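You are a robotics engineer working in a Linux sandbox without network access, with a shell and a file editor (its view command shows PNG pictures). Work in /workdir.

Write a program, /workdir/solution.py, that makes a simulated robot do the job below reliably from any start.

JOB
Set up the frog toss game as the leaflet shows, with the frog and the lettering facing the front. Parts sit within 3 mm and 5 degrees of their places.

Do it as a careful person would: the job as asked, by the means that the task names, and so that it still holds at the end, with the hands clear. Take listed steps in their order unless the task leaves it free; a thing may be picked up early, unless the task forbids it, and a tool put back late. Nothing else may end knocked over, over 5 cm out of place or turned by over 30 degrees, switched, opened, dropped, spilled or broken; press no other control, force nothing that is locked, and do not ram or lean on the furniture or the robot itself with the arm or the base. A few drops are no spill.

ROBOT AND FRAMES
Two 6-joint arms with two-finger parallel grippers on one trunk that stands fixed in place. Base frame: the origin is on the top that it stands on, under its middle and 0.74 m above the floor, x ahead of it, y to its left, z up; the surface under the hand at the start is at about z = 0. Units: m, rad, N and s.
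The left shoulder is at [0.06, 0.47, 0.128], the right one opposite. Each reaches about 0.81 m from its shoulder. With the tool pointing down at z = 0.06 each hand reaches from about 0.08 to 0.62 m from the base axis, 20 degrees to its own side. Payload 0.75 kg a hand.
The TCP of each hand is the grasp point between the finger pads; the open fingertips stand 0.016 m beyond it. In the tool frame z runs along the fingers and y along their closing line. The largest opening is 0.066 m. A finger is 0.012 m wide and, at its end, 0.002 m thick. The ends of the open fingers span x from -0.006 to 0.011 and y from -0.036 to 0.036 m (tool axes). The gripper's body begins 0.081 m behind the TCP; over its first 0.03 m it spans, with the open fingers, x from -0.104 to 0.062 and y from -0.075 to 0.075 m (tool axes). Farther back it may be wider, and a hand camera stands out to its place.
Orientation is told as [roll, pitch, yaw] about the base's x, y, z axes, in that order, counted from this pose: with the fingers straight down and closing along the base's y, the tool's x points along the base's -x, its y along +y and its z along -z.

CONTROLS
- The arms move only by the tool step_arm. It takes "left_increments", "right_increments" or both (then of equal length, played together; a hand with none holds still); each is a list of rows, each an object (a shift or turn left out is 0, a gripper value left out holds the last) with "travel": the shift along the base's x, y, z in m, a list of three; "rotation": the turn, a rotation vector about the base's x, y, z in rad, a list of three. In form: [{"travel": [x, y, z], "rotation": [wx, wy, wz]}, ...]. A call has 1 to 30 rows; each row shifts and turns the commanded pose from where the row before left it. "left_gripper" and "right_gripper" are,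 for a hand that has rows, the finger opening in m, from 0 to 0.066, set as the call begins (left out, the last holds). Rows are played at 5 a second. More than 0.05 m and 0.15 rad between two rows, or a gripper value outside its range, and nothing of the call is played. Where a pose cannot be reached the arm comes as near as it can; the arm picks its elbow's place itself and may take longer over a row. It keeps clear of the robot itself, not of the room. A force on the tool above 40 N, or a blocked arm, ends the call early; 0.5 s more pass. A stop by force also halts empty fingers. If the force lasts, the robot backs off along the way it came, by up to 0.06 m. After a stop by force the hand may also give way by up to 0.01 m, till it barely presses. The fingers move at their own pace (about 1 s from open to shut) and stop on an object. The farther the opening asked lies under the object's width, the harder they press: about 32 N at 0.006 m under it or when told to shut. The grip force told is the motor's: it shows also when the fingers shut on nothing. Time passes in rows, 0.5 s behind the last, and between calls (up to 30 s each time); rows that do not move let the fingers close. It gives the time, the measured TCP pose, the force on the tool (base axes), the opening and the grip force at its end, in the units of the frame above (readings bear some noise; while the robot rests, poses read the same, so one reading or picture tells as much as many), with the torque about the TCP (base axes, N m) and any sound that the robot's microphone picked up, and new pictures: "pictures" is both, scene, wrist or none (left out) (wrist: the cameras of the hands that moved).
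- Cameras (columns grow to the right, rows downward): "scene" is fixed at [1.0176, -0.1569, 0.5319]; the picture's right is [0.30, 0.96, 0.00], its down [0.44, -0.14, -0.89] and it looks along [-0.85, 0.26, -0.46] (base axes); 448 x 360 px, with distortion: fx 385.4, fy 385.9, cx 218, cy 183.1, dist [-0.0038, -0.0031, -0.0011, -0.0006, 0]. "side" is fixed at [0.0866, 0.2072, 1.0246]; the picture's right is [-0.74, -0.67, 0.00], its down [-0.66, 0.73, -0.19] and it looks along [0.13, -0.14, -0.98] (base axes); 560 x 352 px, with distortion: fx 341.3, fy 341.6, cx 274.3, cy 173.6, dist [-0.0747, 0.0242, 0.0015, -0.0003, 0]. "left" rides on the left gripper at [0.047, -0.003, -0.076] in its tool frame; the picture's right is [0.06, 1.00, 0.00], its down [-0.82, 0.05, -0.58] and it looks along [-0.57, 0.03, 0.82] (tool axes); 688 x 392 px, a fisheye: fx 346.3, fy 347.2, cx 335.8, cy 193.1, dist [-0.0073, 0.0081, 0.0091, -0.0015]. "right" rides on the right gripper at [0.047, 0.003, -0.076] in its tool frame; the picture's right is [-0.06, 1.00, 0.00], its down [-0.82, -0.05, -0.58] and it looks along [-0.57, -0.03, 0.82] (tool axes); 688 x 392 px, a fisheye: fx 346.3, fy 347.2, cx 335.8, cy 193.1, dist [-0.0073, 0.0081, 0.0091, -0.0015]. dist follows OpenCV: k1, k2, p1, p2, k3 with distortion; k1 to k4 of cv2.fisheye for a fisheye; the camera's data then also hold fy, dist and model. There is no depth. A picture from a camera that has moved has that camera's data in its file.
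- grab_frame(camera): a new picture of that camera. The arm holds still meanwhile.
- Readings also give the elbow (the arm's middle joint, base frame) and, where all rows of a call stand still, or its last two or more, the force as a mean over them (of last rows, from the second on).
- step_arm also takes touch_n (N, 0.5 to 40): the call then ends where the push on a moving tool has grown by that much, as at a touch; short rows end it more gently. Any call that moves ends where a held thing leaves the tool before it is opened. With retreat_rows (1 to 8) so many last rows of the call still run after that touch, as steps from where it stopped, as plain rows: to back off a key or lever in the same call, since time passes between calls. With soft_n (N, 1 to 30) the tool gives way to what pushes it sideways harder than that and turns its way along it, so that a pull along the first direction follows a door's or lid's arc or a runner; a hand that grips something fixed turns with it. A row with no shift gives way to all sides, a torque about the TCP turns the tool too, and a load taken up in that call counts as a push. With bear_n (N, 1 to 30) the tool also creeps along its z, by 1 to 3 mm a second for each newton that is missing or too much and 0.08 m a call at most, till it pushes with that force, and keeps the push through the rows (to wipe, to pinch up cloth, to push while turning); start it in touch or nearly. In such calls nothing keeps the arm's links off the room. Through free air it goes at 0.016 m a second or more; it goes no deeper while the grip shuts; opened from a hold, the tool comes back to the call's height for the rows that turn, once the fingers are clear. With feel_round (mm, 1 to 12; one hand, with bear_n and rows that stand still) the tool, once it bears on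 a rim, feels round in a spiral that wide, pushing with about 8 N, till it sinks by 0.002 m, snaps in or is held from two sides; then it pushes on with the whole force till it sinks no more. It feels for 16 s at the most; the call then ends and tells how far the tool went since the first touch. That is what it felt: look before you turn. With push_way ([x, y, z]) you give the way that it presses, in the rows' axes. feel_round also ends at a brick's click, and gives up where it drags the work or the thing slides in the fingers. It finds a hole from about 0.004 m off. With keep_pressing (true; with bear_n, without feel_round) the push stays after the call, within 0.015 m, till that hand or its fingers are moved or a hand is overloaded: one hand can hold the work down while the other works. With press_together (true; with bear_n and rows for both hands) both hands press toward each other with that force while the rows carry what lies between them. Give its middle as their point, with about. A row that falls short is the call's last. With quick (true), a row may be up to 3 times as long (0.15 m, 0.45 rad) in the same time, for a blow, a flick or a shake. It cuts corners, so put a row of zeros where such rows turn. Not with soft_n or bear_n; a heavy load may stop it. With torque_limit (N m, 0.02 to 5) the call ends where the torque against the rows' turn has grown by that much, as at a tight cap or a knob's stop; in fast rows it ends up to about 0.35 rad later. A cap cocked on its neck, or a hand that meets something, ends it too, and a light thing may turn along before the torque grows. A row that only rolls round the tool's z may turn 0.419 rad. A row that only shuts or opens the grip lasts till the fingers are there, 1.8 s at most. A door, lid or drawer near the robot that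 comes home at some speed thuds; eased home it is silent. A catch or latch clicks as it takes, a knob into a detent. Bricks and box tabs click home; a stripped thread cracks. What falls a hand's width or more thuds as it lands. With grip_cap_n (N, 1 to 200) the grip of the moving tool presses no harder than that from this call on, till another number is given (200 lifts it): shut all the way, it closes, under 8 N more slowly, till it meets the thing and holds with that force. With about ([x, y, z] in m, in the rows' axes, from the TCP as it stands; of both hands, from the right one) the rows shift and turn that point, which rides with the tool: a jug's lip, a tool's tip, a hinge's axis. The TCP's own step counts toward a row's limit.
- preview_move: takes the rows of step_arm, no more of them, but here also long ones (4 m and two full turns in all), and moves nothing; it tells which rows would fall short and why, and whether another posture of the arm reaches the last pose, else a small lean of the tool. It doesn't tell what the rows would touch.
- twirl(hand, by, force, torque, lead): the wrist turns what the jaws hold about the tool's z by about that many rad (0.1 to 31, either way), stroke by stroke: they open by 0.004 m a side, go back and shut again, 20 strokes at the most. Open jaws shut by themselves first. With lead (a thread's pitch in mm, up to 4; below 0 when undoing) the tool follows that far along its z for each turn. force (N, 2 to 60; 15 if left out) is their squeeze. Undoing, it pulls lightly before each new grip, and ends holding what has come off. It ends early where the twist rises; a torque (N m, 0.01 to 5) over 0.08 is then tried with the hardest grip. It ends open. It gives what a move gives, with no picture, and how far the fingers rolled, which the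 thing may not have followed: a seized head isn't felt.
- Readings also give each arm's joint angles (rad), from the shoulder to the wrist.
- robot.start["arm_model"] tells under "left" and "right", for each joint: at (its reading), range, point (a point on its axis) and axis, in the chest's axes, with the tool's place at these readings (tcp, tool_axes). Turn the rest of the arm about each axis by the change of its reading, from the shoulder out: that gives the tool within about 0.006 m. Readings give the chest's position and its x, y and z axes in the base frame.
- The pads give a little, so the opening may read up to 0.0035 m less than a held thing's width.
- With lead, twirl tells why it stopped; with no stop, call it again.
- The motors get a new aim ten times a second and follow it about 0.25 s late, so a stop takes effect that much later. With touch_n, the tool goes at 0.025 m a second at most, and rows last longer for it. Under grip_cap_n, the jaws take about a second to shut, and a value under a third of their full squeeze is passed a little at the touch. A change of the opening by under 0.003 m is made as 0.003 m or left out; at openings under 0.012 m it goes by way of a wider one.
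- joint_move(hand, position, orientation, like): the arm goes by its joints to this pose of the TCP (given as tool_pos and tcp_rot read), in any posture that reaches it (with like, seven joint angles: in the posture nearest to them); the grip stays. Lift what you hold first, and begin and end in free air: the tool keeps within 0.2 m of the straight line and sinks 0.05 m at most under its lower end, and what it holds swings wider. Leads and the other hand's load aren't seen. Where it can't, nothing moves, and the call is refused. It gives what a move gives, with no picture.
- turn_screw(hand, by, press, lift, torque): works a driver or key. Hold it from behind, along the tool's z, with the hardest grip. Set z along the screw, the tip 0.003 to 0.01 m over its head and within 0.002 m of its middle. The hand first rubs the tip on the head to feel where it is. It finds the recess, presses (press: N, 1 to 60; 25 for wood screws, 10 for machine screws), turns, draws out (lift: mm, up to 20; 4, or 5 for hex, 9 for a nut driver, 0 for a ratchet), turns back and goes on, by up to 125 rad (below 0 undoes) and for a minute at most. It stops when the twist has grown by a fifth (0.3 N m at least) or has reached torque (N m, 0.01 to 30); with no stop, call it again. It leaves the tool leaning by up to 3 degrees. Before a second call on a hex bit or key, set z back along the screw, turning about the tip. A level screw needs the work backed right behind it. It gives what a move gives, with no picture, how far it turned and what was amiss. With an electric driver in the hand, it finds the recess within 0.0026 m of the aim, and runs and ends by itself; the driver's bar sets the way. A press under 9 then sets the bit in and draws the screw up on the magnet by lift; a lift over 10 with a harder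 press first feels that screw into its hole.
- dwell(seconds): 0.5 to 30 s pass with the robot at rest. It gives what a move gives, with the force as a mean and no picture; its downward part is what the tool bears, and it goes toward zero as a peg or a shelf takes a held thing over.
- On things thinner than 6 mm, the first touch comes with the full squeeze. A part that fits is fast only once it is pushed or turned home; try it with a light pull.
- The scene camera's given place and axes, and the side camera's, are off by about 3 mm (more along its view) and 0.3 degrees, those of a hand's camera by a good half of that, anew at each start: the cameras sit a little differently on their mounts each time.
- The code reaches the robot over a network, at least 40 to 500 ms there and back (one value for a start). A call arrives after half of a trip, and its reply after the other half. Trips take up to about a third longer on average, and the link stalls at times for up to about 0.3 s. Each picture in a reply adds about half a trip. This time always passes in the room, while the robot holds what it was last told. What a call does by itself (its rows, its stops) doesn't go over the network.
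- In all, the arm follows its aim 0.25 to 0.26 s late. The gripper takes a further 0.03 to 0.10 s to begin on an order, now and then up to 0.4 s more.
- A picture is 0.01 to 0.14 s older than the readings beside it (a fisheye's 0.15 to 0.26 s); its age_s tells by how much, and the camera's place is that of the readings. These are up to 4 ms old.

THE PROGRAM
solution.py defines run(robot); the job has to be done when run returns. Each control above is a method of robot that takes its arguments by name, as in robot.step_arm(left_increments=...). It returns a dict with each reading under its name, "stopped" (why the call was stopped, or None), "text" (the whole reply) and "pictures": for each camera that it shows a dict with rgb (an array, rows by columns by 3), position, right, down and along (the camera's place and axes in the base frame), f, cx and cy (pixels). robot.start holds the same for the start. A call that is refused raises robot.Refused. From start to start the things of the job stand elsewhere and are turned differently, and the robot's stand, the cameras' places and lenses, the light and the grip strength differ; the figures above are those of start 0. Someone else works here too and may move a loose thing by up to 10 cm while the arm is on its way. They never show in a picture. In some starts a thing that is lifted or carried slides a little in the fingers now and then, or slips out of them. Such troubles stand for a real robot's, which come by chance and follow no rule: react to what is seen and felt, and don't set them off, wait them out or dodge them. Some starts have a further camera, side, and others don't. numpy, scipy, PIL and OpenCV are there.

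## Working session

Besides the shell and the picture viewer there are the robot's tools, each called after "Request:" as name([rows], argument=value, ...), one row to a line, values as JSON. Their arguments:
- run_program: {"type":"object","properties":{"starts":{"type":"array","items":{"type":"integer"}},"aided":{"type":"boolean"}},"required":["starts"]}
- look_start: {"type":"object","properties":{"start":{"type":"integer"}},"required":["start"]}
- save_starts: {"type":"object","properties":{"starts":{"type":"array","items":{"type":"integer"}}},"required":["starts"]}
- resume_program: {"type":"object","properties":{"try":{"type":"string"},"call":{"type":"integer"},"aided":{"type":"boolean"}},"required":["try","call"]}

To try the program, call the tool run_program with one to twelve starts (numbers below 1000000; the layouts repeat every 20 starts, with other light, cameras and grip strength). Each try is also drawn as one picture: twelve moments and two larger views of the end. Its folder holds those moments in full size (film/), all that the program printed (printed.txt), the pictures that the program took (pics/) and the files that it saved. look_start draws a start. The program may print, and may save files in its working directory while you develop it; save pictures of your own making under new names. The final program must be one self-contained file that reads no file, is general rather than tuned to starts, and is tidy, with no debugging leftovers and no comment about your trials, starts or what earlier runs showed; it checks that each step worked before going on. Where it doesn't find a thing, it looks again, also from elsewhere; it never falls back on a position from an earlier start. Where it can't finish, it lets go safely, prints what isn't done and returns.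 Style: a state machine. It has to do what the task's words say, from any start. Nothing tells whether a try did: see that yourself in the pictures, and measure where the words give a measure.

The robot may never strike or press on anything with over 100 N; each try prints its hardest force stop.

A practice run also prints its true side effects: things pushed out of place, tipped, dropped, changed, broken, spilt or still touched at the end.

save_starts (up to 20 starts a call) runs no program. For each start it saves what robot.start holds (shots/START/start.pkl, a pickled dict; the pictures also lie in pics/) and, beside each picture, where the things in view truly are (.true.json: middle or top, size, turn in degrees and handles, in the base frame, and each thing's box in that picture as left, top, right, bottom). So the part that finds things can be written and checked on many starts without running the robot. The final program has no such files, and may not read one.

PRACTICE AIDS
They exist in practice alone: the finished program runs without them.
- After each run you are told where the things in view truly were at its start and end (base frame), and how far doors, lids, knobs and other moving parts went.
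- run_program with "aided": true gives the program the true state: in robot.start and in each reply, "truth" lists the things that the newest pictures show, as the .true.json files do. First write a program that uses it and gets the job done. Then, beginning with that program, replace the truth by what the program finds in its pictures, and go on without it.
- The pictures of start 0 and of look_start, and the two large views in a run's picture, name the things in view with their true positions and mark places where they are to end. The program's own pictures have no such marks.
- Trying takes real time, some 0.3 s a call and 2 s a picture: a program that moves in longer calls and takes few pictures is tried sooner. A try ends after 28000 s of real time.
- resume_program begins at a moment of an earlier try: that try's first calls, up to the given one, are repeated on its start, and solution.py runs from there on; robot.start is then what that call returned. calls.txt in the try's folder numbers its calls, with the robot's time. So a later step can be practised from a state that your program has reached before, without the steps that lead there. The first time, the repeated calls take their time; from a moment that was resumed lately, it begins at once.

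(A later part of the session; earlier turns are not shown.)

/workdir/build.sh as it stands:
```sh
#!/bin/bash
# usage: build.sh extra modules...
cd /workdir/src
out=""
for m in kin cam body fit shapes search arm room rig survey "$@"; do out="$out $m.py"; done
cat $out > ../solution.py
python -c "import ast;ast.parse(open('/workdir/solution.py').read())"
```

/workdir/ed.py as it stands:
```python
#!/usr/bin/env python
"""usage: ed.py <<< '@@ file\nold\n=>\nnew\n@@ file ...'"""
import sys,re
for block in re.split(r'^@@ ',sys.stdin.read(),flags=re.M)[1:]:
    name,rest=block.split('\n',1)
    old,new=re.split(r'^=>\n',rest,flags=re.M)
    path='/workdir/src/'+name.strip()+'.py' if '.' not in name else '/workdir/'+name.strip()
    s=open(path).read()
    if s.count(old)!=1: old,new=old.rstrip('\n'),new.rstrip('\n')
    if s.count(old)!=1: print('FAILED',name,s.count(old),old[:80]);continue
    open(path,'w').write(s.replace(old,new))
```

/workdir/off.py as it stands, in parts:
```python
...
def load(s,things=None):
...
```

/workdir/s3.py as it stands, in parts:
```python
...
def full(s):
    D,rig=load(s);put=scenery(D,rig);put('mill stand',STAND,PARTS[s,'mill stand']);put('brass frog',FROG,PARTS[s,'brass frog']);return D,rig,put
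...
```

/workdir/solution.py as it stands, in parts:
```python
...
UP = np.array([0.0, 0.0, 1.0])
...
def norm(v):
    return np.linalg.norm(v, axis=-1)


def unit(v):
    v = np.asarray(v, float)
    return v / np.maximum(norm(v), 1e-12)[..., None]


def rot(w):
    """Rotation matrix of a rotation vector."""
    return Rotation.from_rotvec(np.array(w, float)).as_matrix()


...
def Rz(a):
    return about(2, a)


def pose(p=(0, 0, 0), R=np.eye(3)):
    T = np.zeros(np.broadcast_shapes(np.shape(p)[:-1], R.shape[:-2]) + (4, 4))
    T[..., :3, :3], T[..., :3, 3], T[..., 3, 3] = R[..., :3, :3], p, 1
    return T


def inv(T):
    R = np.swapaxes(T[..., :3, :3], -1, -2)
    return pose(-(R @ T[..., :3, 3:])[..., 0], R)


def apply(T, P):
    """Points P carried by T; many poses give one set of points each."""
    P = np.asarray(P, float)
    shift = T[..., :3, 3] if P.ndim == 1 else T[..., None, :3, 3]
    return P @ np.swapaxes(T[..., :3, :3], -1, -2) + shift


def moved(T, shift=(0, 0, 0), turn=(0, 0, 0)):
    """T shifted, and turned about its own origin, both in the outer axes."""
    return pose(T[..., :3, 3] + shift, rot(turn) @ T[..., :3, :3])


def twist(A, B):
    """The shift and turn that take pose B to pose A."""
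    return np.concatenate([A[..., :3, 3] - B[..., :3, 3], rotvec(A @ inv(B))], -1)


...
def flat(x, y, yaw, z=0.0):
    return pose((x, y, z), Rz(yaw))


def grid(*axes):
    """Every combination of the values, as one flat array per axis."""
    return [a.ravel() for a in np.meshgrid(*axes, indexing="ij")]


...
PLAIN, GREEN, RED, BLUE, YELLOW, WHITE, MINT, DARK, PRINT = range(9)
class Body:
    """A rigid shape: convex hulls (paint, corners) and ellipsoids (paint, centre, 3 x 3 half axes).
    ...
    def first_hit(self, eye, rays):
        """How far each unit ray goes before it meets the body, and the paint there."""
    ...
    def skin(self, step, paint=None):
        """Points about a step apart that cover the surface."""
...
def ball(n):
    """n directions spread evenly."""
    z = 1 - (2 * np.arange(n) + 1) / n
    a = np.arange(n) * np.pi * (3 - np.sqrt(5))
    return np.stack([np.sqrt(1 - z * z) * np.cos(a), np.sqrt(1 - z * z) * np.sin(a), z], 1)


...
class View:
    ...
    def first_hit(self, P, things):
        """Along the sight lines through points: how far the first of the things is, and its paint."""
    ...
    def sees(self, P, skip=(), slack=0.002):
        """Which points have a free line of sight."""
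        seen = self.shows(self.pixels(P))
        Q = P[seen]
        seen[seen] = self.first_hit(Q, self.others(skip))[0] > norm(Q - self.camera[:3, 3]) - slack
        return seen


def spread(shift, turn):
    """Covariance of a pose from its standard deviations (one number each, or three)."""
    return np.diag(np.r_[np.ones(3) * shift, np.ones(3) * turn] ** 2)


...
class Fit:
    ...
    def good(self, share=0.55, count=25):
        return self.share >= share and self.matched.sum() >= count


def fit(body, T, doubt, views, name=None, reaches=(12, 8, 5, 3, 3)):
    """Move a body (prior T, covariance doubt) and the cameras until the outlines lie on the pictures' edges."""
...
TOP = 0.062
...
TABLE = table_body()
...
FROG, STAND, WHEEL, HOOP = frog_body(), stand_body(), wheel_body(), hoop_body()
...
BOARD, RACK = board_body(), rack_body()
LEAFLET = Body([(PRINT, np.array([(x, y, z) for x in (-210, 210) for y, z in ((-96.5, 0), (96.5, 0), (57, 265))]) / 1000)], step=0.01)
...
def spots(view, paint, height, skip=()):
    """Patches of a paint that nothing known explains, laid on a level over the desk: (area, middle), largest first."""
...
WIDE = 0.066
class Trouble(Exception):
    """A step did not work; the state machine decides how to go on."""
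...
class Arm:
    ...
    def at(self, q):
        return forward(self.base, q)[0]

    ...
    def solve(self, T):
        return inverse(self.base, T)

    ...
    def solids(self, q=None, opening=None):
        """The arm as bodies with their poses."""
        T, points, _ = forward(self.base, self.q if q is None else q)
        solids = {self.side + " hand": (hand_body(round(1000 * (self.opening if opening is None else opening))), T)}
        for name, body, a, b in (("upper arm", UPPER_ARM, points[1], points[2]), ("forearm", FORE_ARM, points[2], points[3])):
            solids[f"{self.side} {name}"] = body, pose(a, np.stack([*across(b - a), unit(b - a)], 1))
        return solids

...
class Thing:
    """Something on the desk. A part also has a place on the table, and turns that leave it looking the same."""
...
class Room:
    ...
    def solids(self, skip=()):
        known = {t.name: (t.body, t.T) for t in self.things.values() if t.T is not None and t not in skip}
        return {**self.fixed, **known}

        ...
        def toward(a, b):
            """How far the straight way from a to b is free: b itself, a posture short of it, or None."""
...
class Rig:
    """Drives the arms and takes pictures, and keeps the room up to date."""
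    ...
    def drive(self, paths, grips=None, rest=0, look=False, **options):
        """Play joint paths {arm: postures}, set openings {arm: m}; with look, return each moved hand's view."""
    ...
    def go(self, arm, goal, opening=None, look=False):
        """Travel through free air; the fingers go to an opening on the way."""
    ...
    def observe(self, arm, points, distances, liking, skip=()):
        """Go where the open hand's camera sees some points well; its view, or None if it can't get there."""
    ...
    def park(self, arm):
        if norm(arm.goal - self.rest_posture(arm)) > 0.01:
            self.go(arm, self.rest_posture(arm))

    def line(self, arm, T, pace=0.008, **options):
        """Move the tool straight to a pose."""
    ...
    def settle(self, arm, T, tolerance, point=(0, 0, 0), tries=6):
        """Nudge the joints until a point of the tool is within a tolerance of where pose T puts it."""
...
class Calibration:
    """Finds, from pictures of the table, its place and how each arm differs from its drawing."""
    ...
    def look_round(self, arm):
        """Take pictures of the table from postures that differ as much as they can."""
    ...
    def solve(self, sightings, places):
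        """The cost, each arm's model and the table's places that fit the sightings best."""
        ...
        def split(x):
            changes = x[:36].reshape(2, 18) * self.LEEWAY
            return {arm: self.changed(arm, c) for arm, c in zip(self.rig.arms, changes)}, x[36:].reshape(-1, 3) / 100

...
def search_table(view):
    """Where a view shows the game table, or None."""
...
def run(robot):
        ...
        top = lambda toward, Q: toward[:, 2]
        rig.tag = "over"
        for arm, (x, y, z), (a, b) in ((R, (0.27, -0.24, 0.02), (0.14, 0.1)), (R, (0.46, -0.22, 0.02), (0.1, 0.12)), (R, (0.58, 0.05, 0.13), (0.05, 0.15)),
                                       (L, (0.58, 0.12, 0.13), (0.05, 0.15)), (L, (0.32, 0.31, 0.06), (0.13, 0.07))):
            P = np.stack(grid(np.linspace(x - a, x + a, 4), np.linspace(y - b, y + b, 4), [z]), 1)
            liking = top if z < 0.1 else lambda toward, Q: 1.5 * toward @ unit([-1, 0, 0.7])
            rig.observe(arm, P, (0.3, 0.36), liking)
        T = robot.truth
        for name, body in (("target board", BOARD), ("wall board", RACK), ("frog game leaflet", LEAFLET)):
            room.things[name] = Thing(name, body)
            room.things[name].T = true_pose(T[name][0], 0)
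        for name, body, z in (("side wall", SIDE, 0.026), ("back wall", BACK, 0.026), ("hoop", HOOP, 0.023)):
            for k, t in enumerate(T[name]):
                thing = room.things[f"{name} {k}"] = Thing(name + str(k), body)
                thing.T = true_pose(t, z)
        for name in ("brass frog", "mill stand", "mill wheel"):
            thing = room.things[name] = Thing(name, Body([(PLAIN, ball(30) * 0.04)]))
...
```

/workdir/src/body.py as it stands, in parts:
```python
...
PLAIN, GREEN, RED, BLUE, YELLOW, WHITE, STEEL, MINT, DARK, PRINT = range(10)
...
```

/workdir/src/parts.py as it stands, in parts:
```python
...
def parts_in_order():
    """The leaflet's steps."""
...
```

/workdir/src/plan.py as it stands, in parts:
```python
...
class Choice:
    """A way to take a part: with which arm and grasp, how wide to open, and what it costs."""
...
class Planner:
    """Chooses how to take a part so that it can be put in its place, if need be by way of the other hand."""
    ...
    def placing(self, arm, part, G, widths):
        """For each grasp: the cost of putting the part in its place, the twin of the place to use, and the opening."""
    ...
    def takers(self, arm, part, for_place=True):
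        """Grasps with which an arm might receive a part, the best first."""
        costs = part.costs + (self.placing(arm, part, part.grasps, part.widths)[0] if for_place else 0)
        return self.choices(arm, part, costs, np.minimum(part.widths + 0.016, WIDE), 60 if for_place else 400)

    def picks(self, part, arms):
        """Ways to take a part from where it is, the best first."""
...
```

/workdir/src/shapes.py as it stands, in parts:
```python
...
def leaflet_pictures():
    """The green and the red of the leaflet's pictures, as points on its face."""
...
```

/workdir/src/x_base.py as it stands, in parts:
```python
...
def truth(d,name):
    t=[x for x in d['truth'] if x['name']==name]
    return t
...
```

```bash
cd /workdir && cat > src/scout.py <<'E'


# ---------------------------------------------------------------- finding things

def best_views(views, P, count, skip=()):
    rated = [view.sees(P, skip).mean() / (0.15 + norm(view.camera[:3, 3] - P.mean(0))) for view in views]
    return [views[k] for k in np.argsort(rated)[::-1][:count] if rated[k] > 0.3]


def planar(xs, ys, yaws, z=0.0):
    x, y, yaw = grid(xs, ys, yaws)
    return pose(np.stack([x, y, np.full(len(x), z)], 1), Rz(yaw))


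class Holder(Thing):
    """A board, and the parts that come standing on it with their poses there."""

    def __init__(self, name, body, members, height, pixel):
        super().__init__(name, body)
        self.members, self.height, self.pixel = members, height, pixel
        self.paint = members[0][0].paint
        pieces = [(body, np.eye(4))] + [(part.body, T) for part, T in members]
        self.loaded = Body([(paint, apply(T, corners)) for piece, T in pieces for paint, corners in piece.hulls], step=0.004)


def holders_of(parts):
    hoops = [part for part in parts if part.body is HOOP]
    walls = [part for part in parts if part.paint == RED]
    return [Holder("wall board", RACK, [(wall, flat(x, 0, np.pi / 2, 0.026)) for wall, x in zip(walls, (-0.05, 0, 0.05))], 0.06, 0.008),
            Holder("target board", BOARD, [(hoop, flat(0.0425, y, 0, 0.023)) for hoop, y in zip(hoops, (0.005, 0.09))], 0.05, 0.004)]


class Scout:
    """Finds the things on the desk with the hand cameras."""

    # Stretches of the desk to look over: middle and half size. The later ones are for what the first did not show.
    SWEEPS = ([((0.27, -0.24, 0.02), (0.14, 0.1)), ((0.46, -0.22, 0.02), (0.1, 0.12)), ((0.58, -0.01, 0.13), (0.05, 0.15)),
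               ((0.58, 0.18, 0.13), (0.05, 0.15)), ((0.32, 0.31, 0.06), (0.13, 0.07))],
              [((x, y, 0.03), (0.1, 0.1)) for y in (-0.33, -0.1, 0.1, 0.33) for x in (0.2, 0.42)])
    TURNS = Rotation.random(1500, random_state=0).as_matrix()

    def __init__(self, rig, parts, holders):
        self.rig, self.room, self.parts, self.holders = rig, rig.room, parts, holders
        self.leaflet = self.room.things["leaflet"]

    def free_arms(self, point):
        return sorted((arm for arm in self.rig.arms if not arm.load), key=lambda arm: norm(arm.shoulder - point))

    def sweep(self, stretches):
        views, lean = [], 0.3 * self.room.random.normal(size=3)
        for (x, y, z), (a, b) in stretches:
            points = np.stack(grid(np.linspace(x - a, x + a, 4), np.linspace(y - b, y + b, 4), [z]), 1)
            wanted = 1.5 * unit([-1, 0, 0.7]) if z > 0.1 else UP + lean * (stretches is not self.SWEEPS[0])
            for arm in self.free_arms(points.mean(0)):
                view = self.rig.observe(arm, points, (0.3, 0.36), lambda toward, Q: toward @ wanted)
                if view:
                    views.append(view)
                    break
        return views

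    def survey(self, views):
        """Find the leaflet and the boards, and roughly where the parts are."""
        for stretches in self.SWEEPS:
            views = views + self.sweep(stretches)
            for thing in [self.leaflet] + self.holders:
                if thing.T is None:
                    (self.find_leaflet if thing is self.leaflet else self.find_holder)(thing, self.rig.furnish(views))
            if all(thing.T is not None for thing in [self.leaflet] + self.holders):
                break
        else:
            raise Trouble("the leaflet or a board was not found")
        del self.room.fixed["unseen"]
        for part in self.parts:
            if part.T is None:
                self.search(part, views, self.holders[1].centre)

    def find_leaflet(self, leaflet, views):
        views = best_views(views, np.stack(grid([0.55, 0.62], np.linspace(-0.15, 0.3, 6), [0.06, 0.16]), 1), 6)
        seeds = planar(np.arange(0.48, 0.8, 0.03), np.arange(-0.25, 0.4, 0.03), np.radians(np.arange(-130, -49, 10)))
        poses, scores = search(leaflet_pictures(), seeds, np.array([0.015, 0.015, 0, 0, 0, 0.08]), views, 0.008, count=3)
        if scores[0] > 5e-4:
            leaflet.T = poses[0]

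    def find_holder(self, holder, views):
        points = np.vstack([apply(T, part.body.skin(holder.pixel, holder.paint)) for part, T in holder.members])
        middle, near = points.mean(0) * [1, 1, 0], np.arange(-0.06, 0.061, 0.02)
        for spot in spots(views, holder.paint, [holder.height])[:8]:
            some = best_views(views, spot + ball(20) * [0.07, 0.07, 0.02], 4)
            if not some:
                continue
            seeds = planar(spot[0] + near, spot[1] + near, np.arange(24) * np.pi / 12) @ pose(-middle)
            poses = search([(holder.paint, points)], seeds, np.array([0.012, 0.012, 0, 0, 0, 0.13]), some, holder.pixel, count=4)[0]
            poses = [*poses, *(poses @ pose(middle, Rz(np.pi)) @ pose(-middle))]
            best = max((fit(holder.loaded, T, spread([0.01, 0.01, 0.001], [0.005, 0.005, 0.1]), some) for T in poses), key=lambda f: f.share)
            self.rig.note("holder", holder.name, best.share)
            if best.good(0.62):
                holder.T = best.T
                for part, T in holder.members:
                    part.T = holder.T @ T
                return

    def guesses(self, part, views, near):
        """Likely poses of a part, in batches, each with the views that show it best."""
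        skip = [part.name]
        if part.paint == WHITE:
            seeds = planar(near[0] + np.arange(-0.126, 0.127, 0.014), near[1] + np.arange(-0.126, 0.127, 0.014), np.arange(12) * np.pi / 12)
            seeds = seeds[norm(seeds[:, :2, 3] - near[:2]) < 0.14]
            seeds[:, 2, 3] = self.room.heights(seeds[:, :3, 3], [part]) + WHEEL.high[2]
            some = best_views(views, seeds[::37, :3, 3] + 0.01 * UP, 3, skip)
            if some:
                layers = [(paint, WHEEL.skin(0.003, paint)) for paint in (WHITE, STEEL)]
                yield search(layers, seeds, np.array([0.007, 0.007, 0, 0, 0, 0.15]), some, 0.003, skip, part.twins, 10)[0], some
            return
        pixel = 0.003 if part.body.radius < 0.08 else 0.008
        points = part.body.skin(pixel, part.paint)
        for spot in spots(views, part.paint, (0.02, 0.045, 0.085), skip)[:4]:
            some = best_views(views, spot + ball(20) * 0.4 * part.body.radius * [1, 1, 0.4], 3, skip)
            if some:
                seeds = pose(spot, self.TURNS) @ pose(-points.mean(0))
                yield search([(part.paint, points)], seeds, np.repeat([2.7 * pixel, 0.35], 3), some, pixel, skip, part.twins)[0], some

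    def search(self, part, views, near):
        """Look for a part in any pose; it takes the best one found, which a closer look has to confirm."""
        found = []
        for poses, some in self.guesses(part, self.rig.furnish(views), near):
            found += [fit(part.body, T, spread(0.005, 0.2), some, part.name) for T in poses]
            if any(result.good(0.7) for result in found):
                break
        best = max((result for result in found if result.good(0.4, 15)), key=lambda result: result.share, default=None)
        self.rig.note("search", part.name, best and best.share)
        part.T = best and best.T
        return best is not None

    def refit(self, part, views, doubt=spread(0.004, 0.1)):
        """Fit a part where it should be; the first view is the newest, and has to agree as well."""
        result = fit(part.body, part.T, doubt, self.rig.furnish(views), part.name)
        self.rig.note("refit", part.name, result.share, result.matched, result.expected, 1000 * twist(result.T, part.T))
        if not result.good(0.62) or result.matched[0] < 0.5 * result.expected[0] - 5:
            return False
        self.rig.put(part, result.T)
        return True

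    def close_views(self, part, count):
        """Pictures of a part from near by and from different sides, the newest first."""
        points, reach = apply(part.T, part.points), 0.115 + part.body.radius
        views, used = [], []

        def liking(toward, Q):
            return np.minimum(toward[:, 2], 0.7) + (1.2 * np.minimum(norm(toward[:, None] - used).min(1), 1) if used else 0)

        for arm in self.free_arms(part.centre):
            while len(views) < count:
                view = self.rig.observe(arm, points, (reach, reach + 0.04), liking, [part])
                if view is None:
                    break
                views.insert(0, view)
                used.append(unit(view.camera[:3, 3] - part.centre))
        return views

    def find(self, part):
        """Learn a part's pose from close views, which are returned; look further afield if it isn't where it was."""
        near = self.holders[1].centre if part.T is None else part.centre
        for attempt in range(6):
            if part.T is None and not self.search(part, self.sweep(self.SWEEPS[attempt % 2]), near):
                continue
            views = self.close_views(part, 3 if part.paint != RED and part.body is not HOOP else 2)
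            if views and self.refit(part, views):
                return views
            seen = part.centre
            if not views or not self.search(part, views, seen):
                part.T = None
            elif norm(part.centre - seen) < 0.02 and self.refit(part, views):
                return views
        raise Trouble(f"the {part.name} was not found")
E
cat > src/hands.py <<'E'


# ---------------------------------------------------------------- taking parts and putting them in

class Hands:
    """The moves that touch a part."""

    def __init__(self, rig, scout):
        self.rig, self.room, self.scout = rig, rig.room, scout
        self.table = self.room.things["game table"]

    @staticmethod
    def looseness(arm, scale=1.0):
        """Covariance of a held part's pose: it shifts along the fingers' faces and turns round the line between them."""
        R, lever = arm.tool[:3, :3], arm.load.T[:3, 3] - apply(arm.tool, BITE)
        J = np.block([[R, np.cross(R.T, lever).T], [np.zeros((3, 3)), R]])
        return scale ** 2 * J @ spread([0.002, 0.001, 0.002], [0.03, 0.07, 0.03]) @ J.T

    def close_on(self, part, choice, views):
        """Bring the open fingers round a part and shut them."""
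        rig, arm = self.rig, choice.arm
        rig.grip(arm, min(choice.opening, arm.opening))
        view = rig.go(arm, arm.solve(part.T @ choice.grasp @ pose(-BACK_OFF * UP)), choice.opening, look=True)
        view.doubt = spread(0.0003, 0.0015)
        if not self.scout.refit(part, [view] + views):
            raise Trouble(f"the {part.name} is no longer where it was")
        for back, tolerance in ((0.016, 0.0015), (0, 0.001)):
            tool = part.T @ choice.grasp @ pose(-back * UP)
            rig.line(arm, tool)
            miss = rig.settle(arm, tool, tolerance, BITE, 4)
        rig.look(arm)
        rig.grip(arm, 0)
        rig.note("closed", part.name, miss, choice.width, arm.opening, 1000 * twist(arm.tool, tool))
        if not choice.width - 0.0045 < arm.opening < choice.width + 0.003:
            rig.grip(arm, choice.opening)
            self.back_off(arm)
            raise Trouble(f"the fingers did not close on the {part.name} as they should")
        # The fingers centre the part and square it up; along their faces it stays where it was.
        off = twist(inv(part.T @ choice.grasp) @ arm.tool, np.eye(4)) * [1, 0, 1, 0, 1, 0]
        return choice.grasp @ pose(off[:3], rot(off[3:]))

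    def back_off(self, arm):
        self.rig.line(arm, arm.at(arm.goal) @ pose(-BACK_OFF * UP))

    def take(self, part, choice, views):
        """Take a part from where it lies, or from the other hand."""
        rig, arm, giver = self.rig, choice.arm, self.room.other(choice.arm)
        grasp = self.close_on(part, choice, views)
        arm.load, arm.grasp, arm.width = part, grasp, choice.width
        if giver.load:
            giver.load = None
            rig.grip(giver, min(giver.width + 0.012, WIDE))
            self.back_off(giver)
        else:
            rig.line(arm, moved(arm.at(arm.goal), LIFT * UP), 0.005)
        self.scout.refit(part, [rig.look(arm)], self.looseness(arm))

    def measure(self, arm):
        """Find the table and a held part in new pictures of both hands."""
        part = arm.load
        views = [self.rig.look(hand) for hand in (self.room.other(arm), arm)]
        found = fit(TABLE, self.table.T, spread([0.001, 0.001, 1e-4], [1e-4, 1e-4, 0.003]), views, self.table.name, (8, 5, 3, 3))
        self.rig.note("table", found.share, found.matched, 1000 * twist(found.T, self.table.T), [1000 * twist(c, v.camera) for c, v in zip(found.cameras, views)])
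        if not found.good():
            raise Trouble("the game table is no longer where it was")
        self.table.T = found.T
        firmness = np.linalg.inv(found.covariance)
        for k, view in enumerate(views, 1):
            view.camera = found.cameras[k - 1]
            view.doubt = np.linalg.inv(firmness[6 * k:6 * k + 6, 6 * k:6 * k + 6])
        if not any(self.scout.refit(part, views, self.looseness(arm, scale)) for scale in (1, 3)):
            raise Trouble(f"the {part.name} is not seen in the hand")

    def watch(self, arm, part, T):
        """Bring the other hand's camera where it sees a held part on its way to pose T."""
        points = np.vstack([apply(moved(T, height * UP), part.points) for height in (part.depth, 0.005)])
        points = points[points[:, 2] > TOP + 0.002]
        own = unit((arm.tool @ arm.mount)[:3, 3] - part.centre)
        reach = 0.11 + 0.8 * part.body.radius

        def liking(toward, Q):
            return 1.2 * norm(np.cross(toward, own)) - 1.5 * np.abs(toward[:, 2] - 0.6) + 0.5 * np.abs(toward @ T[:3, 1])

        if not self.rig.observe(self.room.other(arm), points, reach + np.array([0, 0.04, 0.09]), liking, [part]):
            raise Trouble(f"the other hand can't get to see the {part.name}")

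    def insert(self, arm, twin):
        rig, part = self.rig, arm.load

        def tool(height):
            return moved(self.table.T @ part.place @ twin, height * UP) @ arm.grasp

        def miss():
            T = self.table.T @ part.place @ twin
            return (apply(part.T, part.feet) - apply(T, part.feet)) @ self.table.T[:3, :3]

        def show(tag):
            rig.note(tag, 1000 * miss().ravel(), 1000 * twist(part.T, self.table.T @ part.place @ twin)[3:], "q", 1000 * (arm.goal - arm.q), arm.force)

        self.watch(arm, part, self.table.T @ part.place @ twin)
        self.measure(arm)
        show("above")
        point = apply(inv(arm.grasp), part.feet.mean(0))
        for attempt in range(8):
            rig.line(arm, tool(part.depth + 0.008), 0.004)
            rig.line(arm, tool(part.depth + 0.003), 0.002)
            rig.settle(arm, tool(part.depth + 0.003), 0.0007, point)
            show("hover by joints")
            self.measure(arm)
            show("hover")
            if norm(miss()[:, :2]).max() > 0.0025:
                continue
            rig.line(arm, tool(part.depth - 0.007), 0.002)
            show("probe by joints")
            self.measure(arm)
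            show("probe")
            if miss()[:, 2].max() < part.depth - 0.0035:
                break
        else:
            raise Trouble(f"the {part.name} did not go in")
        rig.line(arm, tool(-0.002), 0.002)
        show("down by joints")
        self.measure(arm)
        show("down")

    def release(self, arm, opening):
        part = arm.load
        arm.load = None
        self.rig.grip(arm, opening)
        self.back_off(arm)
        self.scout.refit(part, [self.rig.look(hand) for hand in (self.room.other(arm), arm)], spread(0.002, 0.03))
E
cat > src/job.py <<'E'


# ---------------------------------------------------------------- the job, as a state machine

class Job:
    """Each state is a method that returns the next one."""

    def __init__(self, robot):
        self.parts = parts_in_order()
        self.table, holders = Thing("game table", TABLE), holders_of(self.parts)
        self.rig = Rig(robot, [self.table, Thing("leaflet", LEAFLET), *holders, *self.parts])
        self.room = self.rig.room
        self.scout = Scout(self.rig, self.parts, holders)
        self.planner = Planner(self.room)
        self.hands = Hands(self.rig, self.scout)
        self.part, self.views, self.troubles = None, [], 0

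    @property
    def holder(self):
        return next((arm for arm in self.rig.arms if arm.load), None)

    def run(self):
        state = self.calibrate
        while state:
            self.rig.note("STATE", state.__name__, self.part and self.part.name)
            try:
                state = state()
            except (Trouble, self.rig.robot.Refused) as trouble:
                print("trouble:", trouble)
                state = self.recover

    def calibrate(self):
        self.views = Calibration(self.rig).run()
        return self.survey

    def survey(self):
        self.scout.survey(self.views)
        return self.choose

    def choose(self):
        self.part = part = next((part for part in self.parts if part.place is None), None)
        if part is None:
            return self.finish
        free = [place for place in part.places if not any(other.place is place for other in self.parts)]
        part.place = max(free, key=lambda place: 0 if part.T is None else norm(apply(self.table.T, place[:3, 3]) - part.centre))
        self.troubles = 0
        return self.find

    def find(self):
        self.views = self.scout.find(self.part)
        return self.pick

    def pick(self):
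        for choice in self.planner.picks(self.part, [arm for arm in self.rig.arms if not arm.load]):
            self.rig.note("choice", choice.arm.side, choice.width, choice.opening, choice.cost, 1000 * apply(choice.grasp, BITE), choice.grasp[:3, 2])
            try:
                self.hands.take(self.part, choice, self.views)
                return self.carry
            except NoWay:
                continue
        raise Trouble(f"there is no way to take the {self.part.name}")

    def carry(self):
        arm, part = self.holder, self.part
        cost, twin, self.opening = (a[0] for a in self.planner.placing(arm, part, arm.grasp[None], np.array([arm.width])))
        self.rig.note("placing", cost)
        if cost > 6:
            return self.offer
        self.twin = part.twins[twin]
        above = moved(self.table.T @ pose(part.lead_in) @ part.place @ self.twin, (part.depth + 0.02) * UP)
        self.rig.go(arm, arm.solve(above @ arm.grasp))
        return self.insert

    def offer(self):
        arm, part = self.holder, self.part
        giver, other = Choice(arm, arm.grasp, arm.width, arm.width, 0), self.room.other(arm)
        meeting = (self.planner.meeting(part, giver, self.planner.takers(other, part))
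                   or self.planner.meeting(part, giver, self.planner.takers(other, part, False)))
        if meeting is None:
            raise Trouble(f"there is no way to hand over the {part.name}")
        self.rig.go(arm, meeting[0])
        return self.find

    def insert(self):
        self.hands.insert(self.holder, self.twin)
        return self.release

    def release(self):
        self.hands.release(self.holder, self.opening)
        part = self.part
        self.rig.note("placed", part.name, 1000 * twist(part.T, self.table.T @ part.place @ self.twin))
        return self.choose

    def recover(self):
        return None

    def finish(self):
        for arm in self.rig.arms:
            self.rig.park(arm)


def run(robot):
    Job(robot).run()
E
cat > src/x_dev.py <<'E'


import pickle, time, traceback, copy
np.set_printoptions(precision=1, suppress=True, linewidth=220, floatmode="fixed")
LOG, TEXT = [], []


class Spy:
    def __init__(self, robot):
        self.robot, self.start, self.Refused = robot, robot.start, robot.Refused
        self.truth, self.calls, self.time = {}, 0, 0
        self.note(robot.start)

    def note(self, r):
        for n in {t["name"] for t in r.get("truth") or []}:
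            self.truth[n] = [t for t in r["truth"] if t["name"] == n]
        self.time = r.get("time") or self.time
        if r.get("stopped") or "sound" in r.get("text", "").lower() and self.calls:
            note(None, "REPLY", r.get("stopped"), [l for l in r["text"].split("\n") if "sound" in l.lower()])

    def __getattr__(self, name):
        def call(**k):
            self.calls += 1
            r = getattr(self.robot, name)(**k)
            self.note(r)
            return r
        return call


def note(self, *a):
    def f(x):
        if isinstance(x, (float, np.floating)):
            return "%.3g" % x
        if isinstance(x, list):
            return " ".join(map(f, x))
        if isinstance(x, np.ndarray) and x.dtype.kind == "f":
            return "[" + " ".join("%.1f" % v for v in x.ravel()) + "]"
        return str(x)
    TEXT.append("%4.0f c%d p%d " % (SPY.time, SPY.calls, len(LOG)) + " ".join(map(f, a)))


Rig.note = note
_view = Rig.view


def view(self, arm, rgb):
    v = _view(self, arm, rgb)
    v.index = len(LOG)
    LOG.append(dict(jpg=cv2.imencode(".png", rgb)[1], side=arm.side, camera=v.camera, reading=arm.reading, q=[a.q for a in self.arms], openings=[a.opening for a in self.arms],
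                    things={n: t.T for n, t in self.room.things.items()}, load=[a.load and a.load.name for a in self.arms], truth=copy.deepcopy(SPY.truth), time=SPY.time,
                    tag=([l for l in TEXT if "STATE" in l] or [""])[-1].split("STATE")[-1]))
    return v


Rig.view = view


def run(robot):
    global SPY
    LOG.clear(); TEXT.clear()
    SPY = Spy.__new__(Spy); SPY.__init__(robot)
    job = Job(SPY)
    try:
        job.run()
    except Exception:
        print(traceback.format_exc()[-700:])
        TEXT.append(traceback.format_exc())
    print("time %.0f cpu %.0f calls %d pictures %d" % (SPY.time, time.process_time(), SPY.calls, len(LOG)))
    rig = job.rig
    open("notes.txt", "w").write("\n".join(TEXT) + "\n")
    pickle.dump(dict(log=LOG, start=dict(robot.start), base=[a.base for a in rig.arms], offset=[a.offset for a in rig.arms], mount=[a.mount for a in rig.arms]), open("log.pkl", "wb"))
E
./ed.py <<'E'
@@ rig
        return self.furnish(view)

    def furnish(self, view):
        """Tell a view where things are now known to stand."""
        view.room = {**self.room.solids(), **view.robot}
        view.room.pop("unseen", None)
        return view
=>
        return self.furnish([view])[0]

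    def furnish(self, views):
        """Tell views where things are now known to stand."""
        for view in views:
            view.room = {**self.room.solids(), **view.robot}
            view.room.pop("unseen", None)
        return views

    def put(self, thing, T):
        """Take note of a thing's pose, also in the hand that holds it."""
        thing.T = T
        for arm in self.arms:
            if arm.load is thing:
                arm.grasp = inv(T) @ arm.tool
@@ rig
    def look(self, arm):
=>
    def grip(self, arm, opening):
        if abs(opening - arm.opening) > 0.001:
            self.drive({arm: []}, {arm: opening})

    def look(self, arm):
@@ room
    def obstacles(self, arm, skip=(), alone=False):
=>
    def heights(self, P, skip=()):
        """The height of what lies on the desk at each of some points."""
        eye = P.mean(0) + 10 * UP
        rays = unit(P - eye)
        far = np.min([body.first_hit(apply(inv(T), eye), rays @ T[:3, :3])[0] for body, T in self.solids(skip).values()], axis=0)
        return np.maximum(eye[2] + far * rays[:, 2], 0)

    def obstacles(self, arm, skip=(), alone=False):
@@ arm
        self.load, self.grasp = None, None
=>
        self.load, self.grasp, self.width = None, None, None
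@@ survey
        self.sightings, self.places = [], []
=>
        self.sightings, self.places, self.views = [], [], []
@@ survey
            self.look_round(arm)
=>
            self.look_round(arm)
        for view in self.views:
            view.camera, view.doubt = view.arm.at(view.reading + view.arm.offset) @ view.arm.mount, spread(0.001, 0.004)
        return self.views
@@ survey
        found = search_table(view)
        if found is None:
=>
        self.views.append(view)
        found = search_table(view)
        if found is None:
@@ parts
    def __init__(self, name, body, grasps, places, depth, twins=(), lead_in=(0, 0, 0)):
        super().__init__(name, body, twins)
        self.places, self.depth, self.lead_in = places, depth, np.array(lead_in)
=>
    def __init__(self, name, body, grasps, places, stance, depth, twins=(), lead_in=(0, 0, 0)):
        super().__init__(name, body, twins)
        self.places, self.depth, self.lead_in = places, depth, np.array(lead_in)
        self.feet = np.array([(x, 0, -depth * (body is not WHEEL)) for x in (-stance, stance)])
@@ parts
[flat(0, 0.045, 0)], 0.0182),
=>
[flat(0, 0.045, 0)], 0.007, 0.0182),
@@ parts
[flat(0, -0.048, 0)], 0.0142, half),
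=>
[flat(0, -0.048, 0)], 0.028, 0.0142, half),
@@ parts
0.0357)], 0.015, spins),
=>
0.0357)], 0.028, 0.015, spins),
@@ parts
hoop_places, 0.014, half)
=>
hoop_places, 0.024, 0.014, half)
@@ parts
[flat(0, 0.104, 0)], 0.017),
=>
[flat(0, 0.104, 0)], 0.07, 0.017),
@@ parts
side_places, 0.017, lead_in
=>
side_places, 0.06, 0.017, lead_in
E
sed -i 's/rig survey "\$@"/rig survey parts plan scout hands job "$@"/' build.sh; ./build.sh x_dev; wc solution.py
```

```text
  2147  12907 101574 solution.py
```

Request:
run_program(starts=[9,13,17], aided=true)

```text
start 9: the program ran to its end; ended at 548 s after 352 calls; force stops 0; side effects: wj back is still touched; picture: runs/015_start9/film.png
truly, at the start (base frame, m): game table middle [0.207, 0.049, 0.031], turned -80.0 degrees; back wall middle [0.274, 0.352, 0.083], turned -1.0 degrees; side wall middle [0.27, 0.302, 0.062], turned -1.0 degrees; side wall middle [0.269, 0.252, 0.062], turned -1.0 degrees; brass frog middle [0.352, -0.227, 0.047], turned -93.0 degrees; hoop middle [0.349, -0.312, 0.038], turned -93.0 degrees; hoop middle [0.264, -0.307, 0.038], turned -93.0 degrees; mill stand middle [0.264, -0.222, 0.041], turned -93.0 degrees; mill wheel middle [0.172, -0.258, 0.023], turned -137.0 degrees; target board middle [0.262, -0.264, 0.015], turned -93.0 degrees; frog game leaflet middle [0.574, 0.001, 0.133], turned -89.0 degrees; wall board middle [0.273, 0.302, 0.021], turned -91.0 degrees
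truly, at the end (base frame, m): game table middle [0.207, 0.049, 0.031], turned -80.0 degrees; back wall middle [0.308, 0.066, 0.135], turned -80.0 degrees; side wall middle [0.27, 0.302, 0.062], turned -1.0 degrees; side wall middle [0.269, 0.252, 0.062], turned -1.0 degrees; brass frog middle [0.249, 0.057, 0.08], turned -80.0 degrees; hoop middle [0.173, -0.036, 0.077], turned -81.0 degrees; hoop middle [0.146, 0.118, 0.077], turned 100.0 degrees; mill stand middle [0.159, 0.041, 0.078], turned -80.0 degrees; mill wheel middle [0.16, 0.04, 0.098], turned -170.0 degrees; frog game leaflet middle [0.574, 0.001, 0.133], turned -89.0 degrees; wall board middle [0.273, 0.302, 0.021], turned -91.0 degrees; target board middle [0.259, -0.265, 0.015], turned -94.0 degrees
trouble: the back wall did not go in
time 547 cpu 53 calls 352 pictures 152

start 13: the program ran to its end; ended at 549 s after 353 calls; force stops 0; side effects: wj side0 is still touched; picture: runs/015_start13/film.png
truly, at the start (base frame, m): game table middle [0.268, 0.054, 0.031], turned 82.0 degrees; back wall middle [0.28, 0.363, 0.083], turned 0.0 degrees; side wall middle [0.277, 0.313, 0.062], turned 0.0 degrees; side wall middle [0.277, 0.263, 0.062], turned 0.0 degrees; brass frog middle [0.336, -0.241, 0.047], turned -96.0 degrees; hoop middle [0.328, -0.326, 0.038], turned -96.0 degrees; hoop middle [0.244, -0.316, 0.038], turned -96.0 degrees; mill stand middle [0.236, -0.204, 0.04], turned 158.0 degrees; mill wheel middle [0.154, -0.263, 0.023], turned -137.0 degrees; target board middle [0.244, -0.273, 0.015], turned -96.0 degrees; frog game leaflet middle [0.562, 0.076, 0.133], turned -92.0 degrees; wall board middle [0.28, 0.313, 0.021], turned -90.0 degrees
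truly, at the end (base frame, m): game table middle [0.268, 0.054, 0.031], turned 82.0 degrees; back wall middle [0.164, 0.068, 0.118], turned 82.0 degrees; side wall middle [0.254, -0.074, 0.115], turned 173.0 degrees; side wall middle [0.277, 0.263, 0.062], turned 0.0 degrees; brass frog middle [0.225, 0.06, 0.08], turned 83.0 degrees; hoop middle [0.304, -0.029, 0.077], turned -98.0 degrees; hoop middle [0.326, 0.125, 0.077], turned -98.0 degrees; mill stand middle [0.315, 0.048, 0.078], turned -98.0 degrees; mill wheel middle [0.315, 0.048, 0.098], turned -8.0 degrees; target board middle [0.244, -0.273, 0.015], turned -96.0 degrees; frog game leaflet middle [0.562, 0.076, 0.133], turned -92.0 degrees; wall board middle [0.28, 0.313, 0.021], turned -90.0 degrees
trouble: the first side wall did not go in
time 549 cpu 48 calls 353 pictures 156

start 17: the program ran to its end; ended at 777 s after 471 calls; force stops 0; side effects: wj side1 is still touched; picture: runs/015_start17/film.png
truly, at the start (base frame, m): game table middle [0.335, 0.04, 0.031], turned -144.0 degrees; back wall middle [0.372, 0.363, 0.083], turned -1.0 degrees; side wall middle [0.369, 0.313, 0.062], turned -1.0 degrees; side wall middle [0.368, 0.263, 0.062], turned -1.0 degrees; brass frog middle [0.44, -0.227, 0.047], turned -95.0 degrees; hoop middle [0.435, -0.312, 0.038], turned -95.0 degrees; hoop middle [0.35, -0.305, 0.038], turned -95.0 degrees; mill stand middle [0.353, -0.219, 0.041], turned -95.0 degrees; mill wheel middle [0.259, -0.254, 0.023], turned -138.0 degrees; target board middle [0.349, -0.261, 0.015], turned -95.0 degrees; wall board middle [0.372, 0.313, 0.021], turned -91.0 degrees; frog game leaflet middle [0.656, 0.002, 0.133], turned -92.0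 degrees
truly, at the end (base frame, m): game table middle [0.335, 0.04, 0.031], turned -144.0 degrees; back wall middle [0.397, -0.044, 0.118], turned -144.0 degrees; side wall middle [0.232, -0.033, 0.097], turned -54.0 degrees; side wall middle [0.434, 0.117, 0.116], turned -54.0 degrees; brass frog middle [0.36, 0.005, 0.08], turned -144.0 degrees; hoop middle [0.244, 0.033, 0.077], turned 36.0 degrees; hoop middle [0.37, 0.125, 0.077], turned 36.0 degrees; mill stand middle [0.307, 0.079, 0.078], turned 36.0 degrees; mill wheel middle [0.308, 0.079, 0.098], turned 126.0 degrees; frog game leaflet middle [0.656, 0.002, 0.133], turned -92.0 degrees; wall board middle [0.372, 0.313, 0.021], turned -91.0 degrees; target board middle [0.348, -0.262, 0.015], turned -95.0 degrees
trouble: the second side wall did not go in
time 776 cpu 62 calls 471 pictures 203
```

```bash
cd /workdir; sed -n 1,75p runs/015_start9/notes.txt | cut -c1-220
```

```text
   0 c0 p0 STATE calibrate None
  89 c19 p12 STATE survey None
 108 c24 p17 holder wall board 0.772
 108 c24 p17 holder target board 0.828
 108 c24 p17 search frog 0.836
 108 c24 p17 search mill stand 0.942
 108 c24 p17 search mill wheel 0.935
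 108 c24 p17 STATE choose None
 108 c24 p17 STATE find frog
 128 c27 p20 refit frog 0.937 [111 115  85] [119 117  96] [0.8 0.1 0.2 -9.9 4.5 -2.9]
 128 c27 p20 STATE pick frog
 128 c27 p20 choice right 0.0444 0.0644 2.2 [0.0 2.0 3.6] [0.0 0.3 -1.0]
 144 c30 p21 refit frog 0.93 [ 97 111 121  85] [107 120 122  96] [-0.9 0.3 -0.1 -1.2 -1.4 3.1]
 151 c36 p22 closed frog 0.000471 0.0444 0.0455 [0.7 0.4 0.5 1.1 -0.5 1.5]
 153 c38 p23 refit frog 0.787 [63] [80] [0.0 0.1 0.1 0.9 -1.8 -2.8]
 153 c38 p23 STATE carry frog
 153 c38 p23 placing 1.44
 157 c39 p23 STATE insert frog
 163 c42 p26 table 0.938 [280 115] [-0.1 0.0 -0.0 0.0 0.0 1.0] [-0.0 -0.2 0.3 0.3 0.9 0.3] [0.1 0.1 0.0 -1.9 -1.3 -1.6]
 163 c42 p26 refit frog 0.831 [97 65] [115  80] [0.3 -0.1 0.1 -2.8 -1.0 -3.4]
 163 c42 p26 above [1.3 -2.5 31.9 1.3 -2.6 32.2] [-16.7 5.7 -4.4] q [-2.8 -7.5 -5.9 -2.6 -2.4 -2.3] [-3.3 -14.0 -5.1]
 170 c49 p26 hover by joints [-0.2 0.5 21.0 -0.2 0.5 20.9] [1.9 0.2 1.8] q [1.0 0.5 -1.8 -0.9 3.6 2.1] [1.5 4.1 -6.1]
 170 c51 p28 table 0.92 [255 111] [0.1 -0.1 0.0 0.0 0.0 0.5] [0.1 -0.1 -0.0 0.6 1.6 0.9] [-0.2 0.2 -0.0 -2.4 -2.9 -1.3]
 170 c51 p28 refit frog 0.826 [100  57] [111  79] [-0.1 0.1 0.1 -0.3 -0.8 3.6]
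 170 c51 p28 hover [-0.4 0.4 21.0 -0.4 0.4 21.0] [1.5 -0.6 4.9] q [1.0 0.5 -1.8 -0.9 3.6 2.1] [1.5 4.1 -6.1]
 173 c52 p28 probe by joints [-0.0 0.1 12.0 -0.0 0.1 11.9] [4.1 -0.8 -1.1] q [0.2 4.3 -5.5 0.0 4.9 -2.2] [2.1 4.7 -0.1]
 173 c54 p30 table 0.915 [257  97] [0.1 0.0 -0.0 0.0 0.0 0.3] [0.2 -0.0 0.4 -0.6 0.9 0.8] [-0.3 0.0 -0.2 -1.7 -2.7 -1.0]
 173 c54 p30 refit frog 0.826 [88 64] [103  81] [-0.3 -0.2 -0.1 0.2 1.4 -6.6]
 173 c54 p30 probe [0.1 -0.3 11.9 0.1 -0.4 11.8] [4.3 0.6 -8.0] q [0.2 4.3 -5.5 0.0 4.9 -2.2] [2.1 4.7 -0.1]
 175 c55 p30 down by joints [-0.3 0.2 1.8 -0.3 0.1 1.7] [7.1 -1.8 -1.3] q [-0.0 8.1 -2.6 0.1 1.5 -1.7] [0.1 -0.2 0.9]
 175 c57 p32 table 0.901 [254  75] [-0.0 0.1 0.0 0.0 0.0 -0.0] [0.1 0.0 0.2 -0.4 1.2 0.3] [-0.0 -0.1 -0.6 -1.8 -3.7 -0.3]
 175 c57 p32 refit frog 0.837 [101  58] [110  80] [0.2 -0.2 -0.4 -2.3 -0.2 7.7]
 175 c57 p32 down [0.1 0.3 1.3 0.1 0.4 1.3] [4.7 -2.0 6.4] q [-0.0 8.1 -2.6 0.1 1.5 -1.7] [0.1 -0.2 0.9]
 175 c57 p32 STATE release frog
 178 c61 p34 refit frog 0.883 [118  86] [126 105] [-0.1 0.1 -1.3 -8.2 0.3 -1.6]
 178 c61 p34 placed frog [0.2 0.0 -0.0 -3.5 -1.6 4.8]
 178 c61 p34 STATE choose frog
 178 c61 p34 STATE find mill stand
 201 c65 p37 refit mill stand 0.948 [208 228 245] [227 235 256] [-1.7 -2.1 0.5 -1.2 -3.8 -1.7]
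 201 c65 p37 STATE pick mill stand
 201 c65 p37 choice right 0.0058 0.0258 1.52 [28.0 0.0 16.0] [0.0 0.0 -1.0]
 210 c67 p38 refit mill stand 0.949 [211 205 226 247] [219 227 235 256] [0.5 -0.3 0.3 0.0 1.2 2.6]
 218 c76 p39 closed mill stand 0.00101 0.0058 0.0053 [-0.9 0.6 0.2 3.2 6.0 -5.0]
 221 c78 p40 refit mill stand 0.973 [144] [148] [-0.2 -0.2 0.5 -12.4 9.7 1.5]
 221 c78 p40 STATE carry mill stand
 221 c78 p40 placing 0.779
 226 c79 p40 STATE insert mill stand
 238 c83 p43 table 0.942 [278 191] [-0.1 -0.0 -0.0 -0.0 -0.0 -0.2] [0.6 -0.1 0.0 0.5 0.5 0.7] [-0.5 0.1 0.1 0.1 2.2 -0.1]
 238 c83 p43 refit mill stand 0.943 [195 138] [204 149] [-0.7 0.2 -0.0 11.4 -4.7 -0.7]
 238 c83 p43 above [0.1 -3.1 29.2 0.1 -2.9 29.6] [7.0 -2.2 -5.0] q [-3.1 2.6 -20.9 -1.6 13.5 -7.7] [0.7 -0.7 2.0]
 246 c91 p43 hover by joints [1.5 1.4 17.6 1.5 1.4 17.5] [-1.0 -7.5 -0.5] q [0.0 5.7 -9.5 7.6 4.0 -0.4] [3.4 21.0 0.8]
 246 c93 p45 table 0.938 [261 174] [-0.2 0.2 -0.0 -0.0 -0.0 0.1] [0.3 -0.1 -0.0 0.8 0.9 1.1] [-0.1 -0.0 0.1 0.7 1.9 -1.6]
 246 c93 p45 refit mill stand 0.94 [190 138] [200 149] [0.1 0.0 -0.6 -1.4 1.6 0.0]
 246 c93 p45 hover [1.8 1.7 17.1 1.8 1.7 16.9] [-2.4 -5.9 -0.6] q [0.0 5.7 -9.5 7.6 4.0 -0.4] [3.4 21.0 0.8]
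 248 c94 p45 probe by joints [0.4 0.5 10.5 0.4 0.6 10.8] [5.4 -1.1 -0.8] q [1.1 8.5 -3.5 0.2 0.5 0.3] [2.3 9.2 3.0]
 248 c96 p47 table 0.924 [273 166] [0.1 -0.0 0.0 -0.0 -0.0 -0.0] [0.5 0.0 -0.2 0.0 0.5 0.9] [-0.6 0.0 -0.1 0.7 0.6 -0.5]
 248 c96 p47 refit mill stand 0.939 [184 139] [198 146] [-0.1 0.1 0.6 5.0 0.3 -1.6]
 248 c96 p47 probe [0.2 0.3 11.0 0.2 0.4 11.6] [10.3 -0.8 -2.3] q [1.1 8.5 -3.5 0.2 0.5 0.3] [2.3 9.2 3.0]
 253 c100 p47 hover by joints [0.4 -0.1 17.4 0.4 -0.2 17.0] [-6.9 0.4 1.5] q [-0.4 -7.3 12.7 0.7 -12.3 1.1] [-2.9 -18.7 -2.9]
 253 c102 p49 table 0.94 [264 176] [-0.1 0.0 0.0 -0.0 -0.0 0.3] [0.3 0.1 -0.2 0.7 0.1 1.2] [-0.2 -0.2 -0.3 0.1 0.6 -0.9]
 253 c102 p49 refit mill stand 0.925 [188 133] [200 147] [0.3 -0.3 -0.7 -0.3 -2.5 1.2]
 253 c102 p49 hover [0.8 0.4 16.7 0.8 0.2 16.3] [-7.2 -2.1 2.4] q [-0.4 -7.3 12.7 0.7 -12.3 1.1] [-2.9 -18.7 -2.9]
 255 c103 p49 probe by joints [0.5 -0.3 4.0 0.5 -0.4 3.7] [-4.3 0.7 0.6] q [-0.3 -3.1 -5.8 0.0 4.6 0.3] [1.9 10.9 0.8]
 255 c105 p51 table 0.888 [257 155] [-0.0 -0.1 0.0 0.0 -0.0 0.3] [0.3 0.2 -0.1 -0.2 -0.2 1.5] [-0.3 -0.1 -0.2 -0.4 0.4 -1.1]
 255 c105 p51 refit mill stand 0.91 [180 134] [198 147] [-0.1 0.1 0.3 -1.5 2.7 0.3]
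 255 c105 p51 probe [0.3 -0.4 4.3 0.3 -0.5 4.0] [-5.8 3.3 0.6] q [-0.3 -3.1 -5.8 0.0 4.6 0.3] [1.9 10.9 0.8]
 257 c106 p51 down by joints [-0.3 -0.3 0.0 -0.3 -0.3 0.1] [0.9 2.2 0.0] q [0.4 0.4 6.4 -2.3 -6.2 0.5] [2.8 16.0 6.5]
 257 c108 p53 table 0.889 [253 154] [-0.1 -0.0 -0.0 -0.0 -0.0 -0.2] [0.2 0.0 0.2 -1.0 0.7 1.3] [-0.1 -0.0 -0.1 1.2 1.0 -0.6]
 257 c108 p53 refit mill stand 0.915 [179 134] [197 145] [0.0 0.1 0.3 -2.0 2.8 1.0]
 257 c108 p53 down [-0.3 -0.2 0.3 -0.3 -0.3 0.3] [-1.1 5.0 1.3] q [0.4 0.4 6.4 -2.3 -6.2 0.5] [2.8 16.0 6.5]
 257 c108 p53 STATE release mill stand
 260 c112 p55 refit mill stand 0.936 [211 200] [225 214] [0.4 0.1 -0.6 -0.4 -1.4 -3.2]
 260 c112 p55 placed mill stand [0.2 0.4 -0.3 -1.5 3.6 -1.9]
 260 c112 p55 STATE choose mill stand
 260 c112 p55 STATE find mill wheel
```

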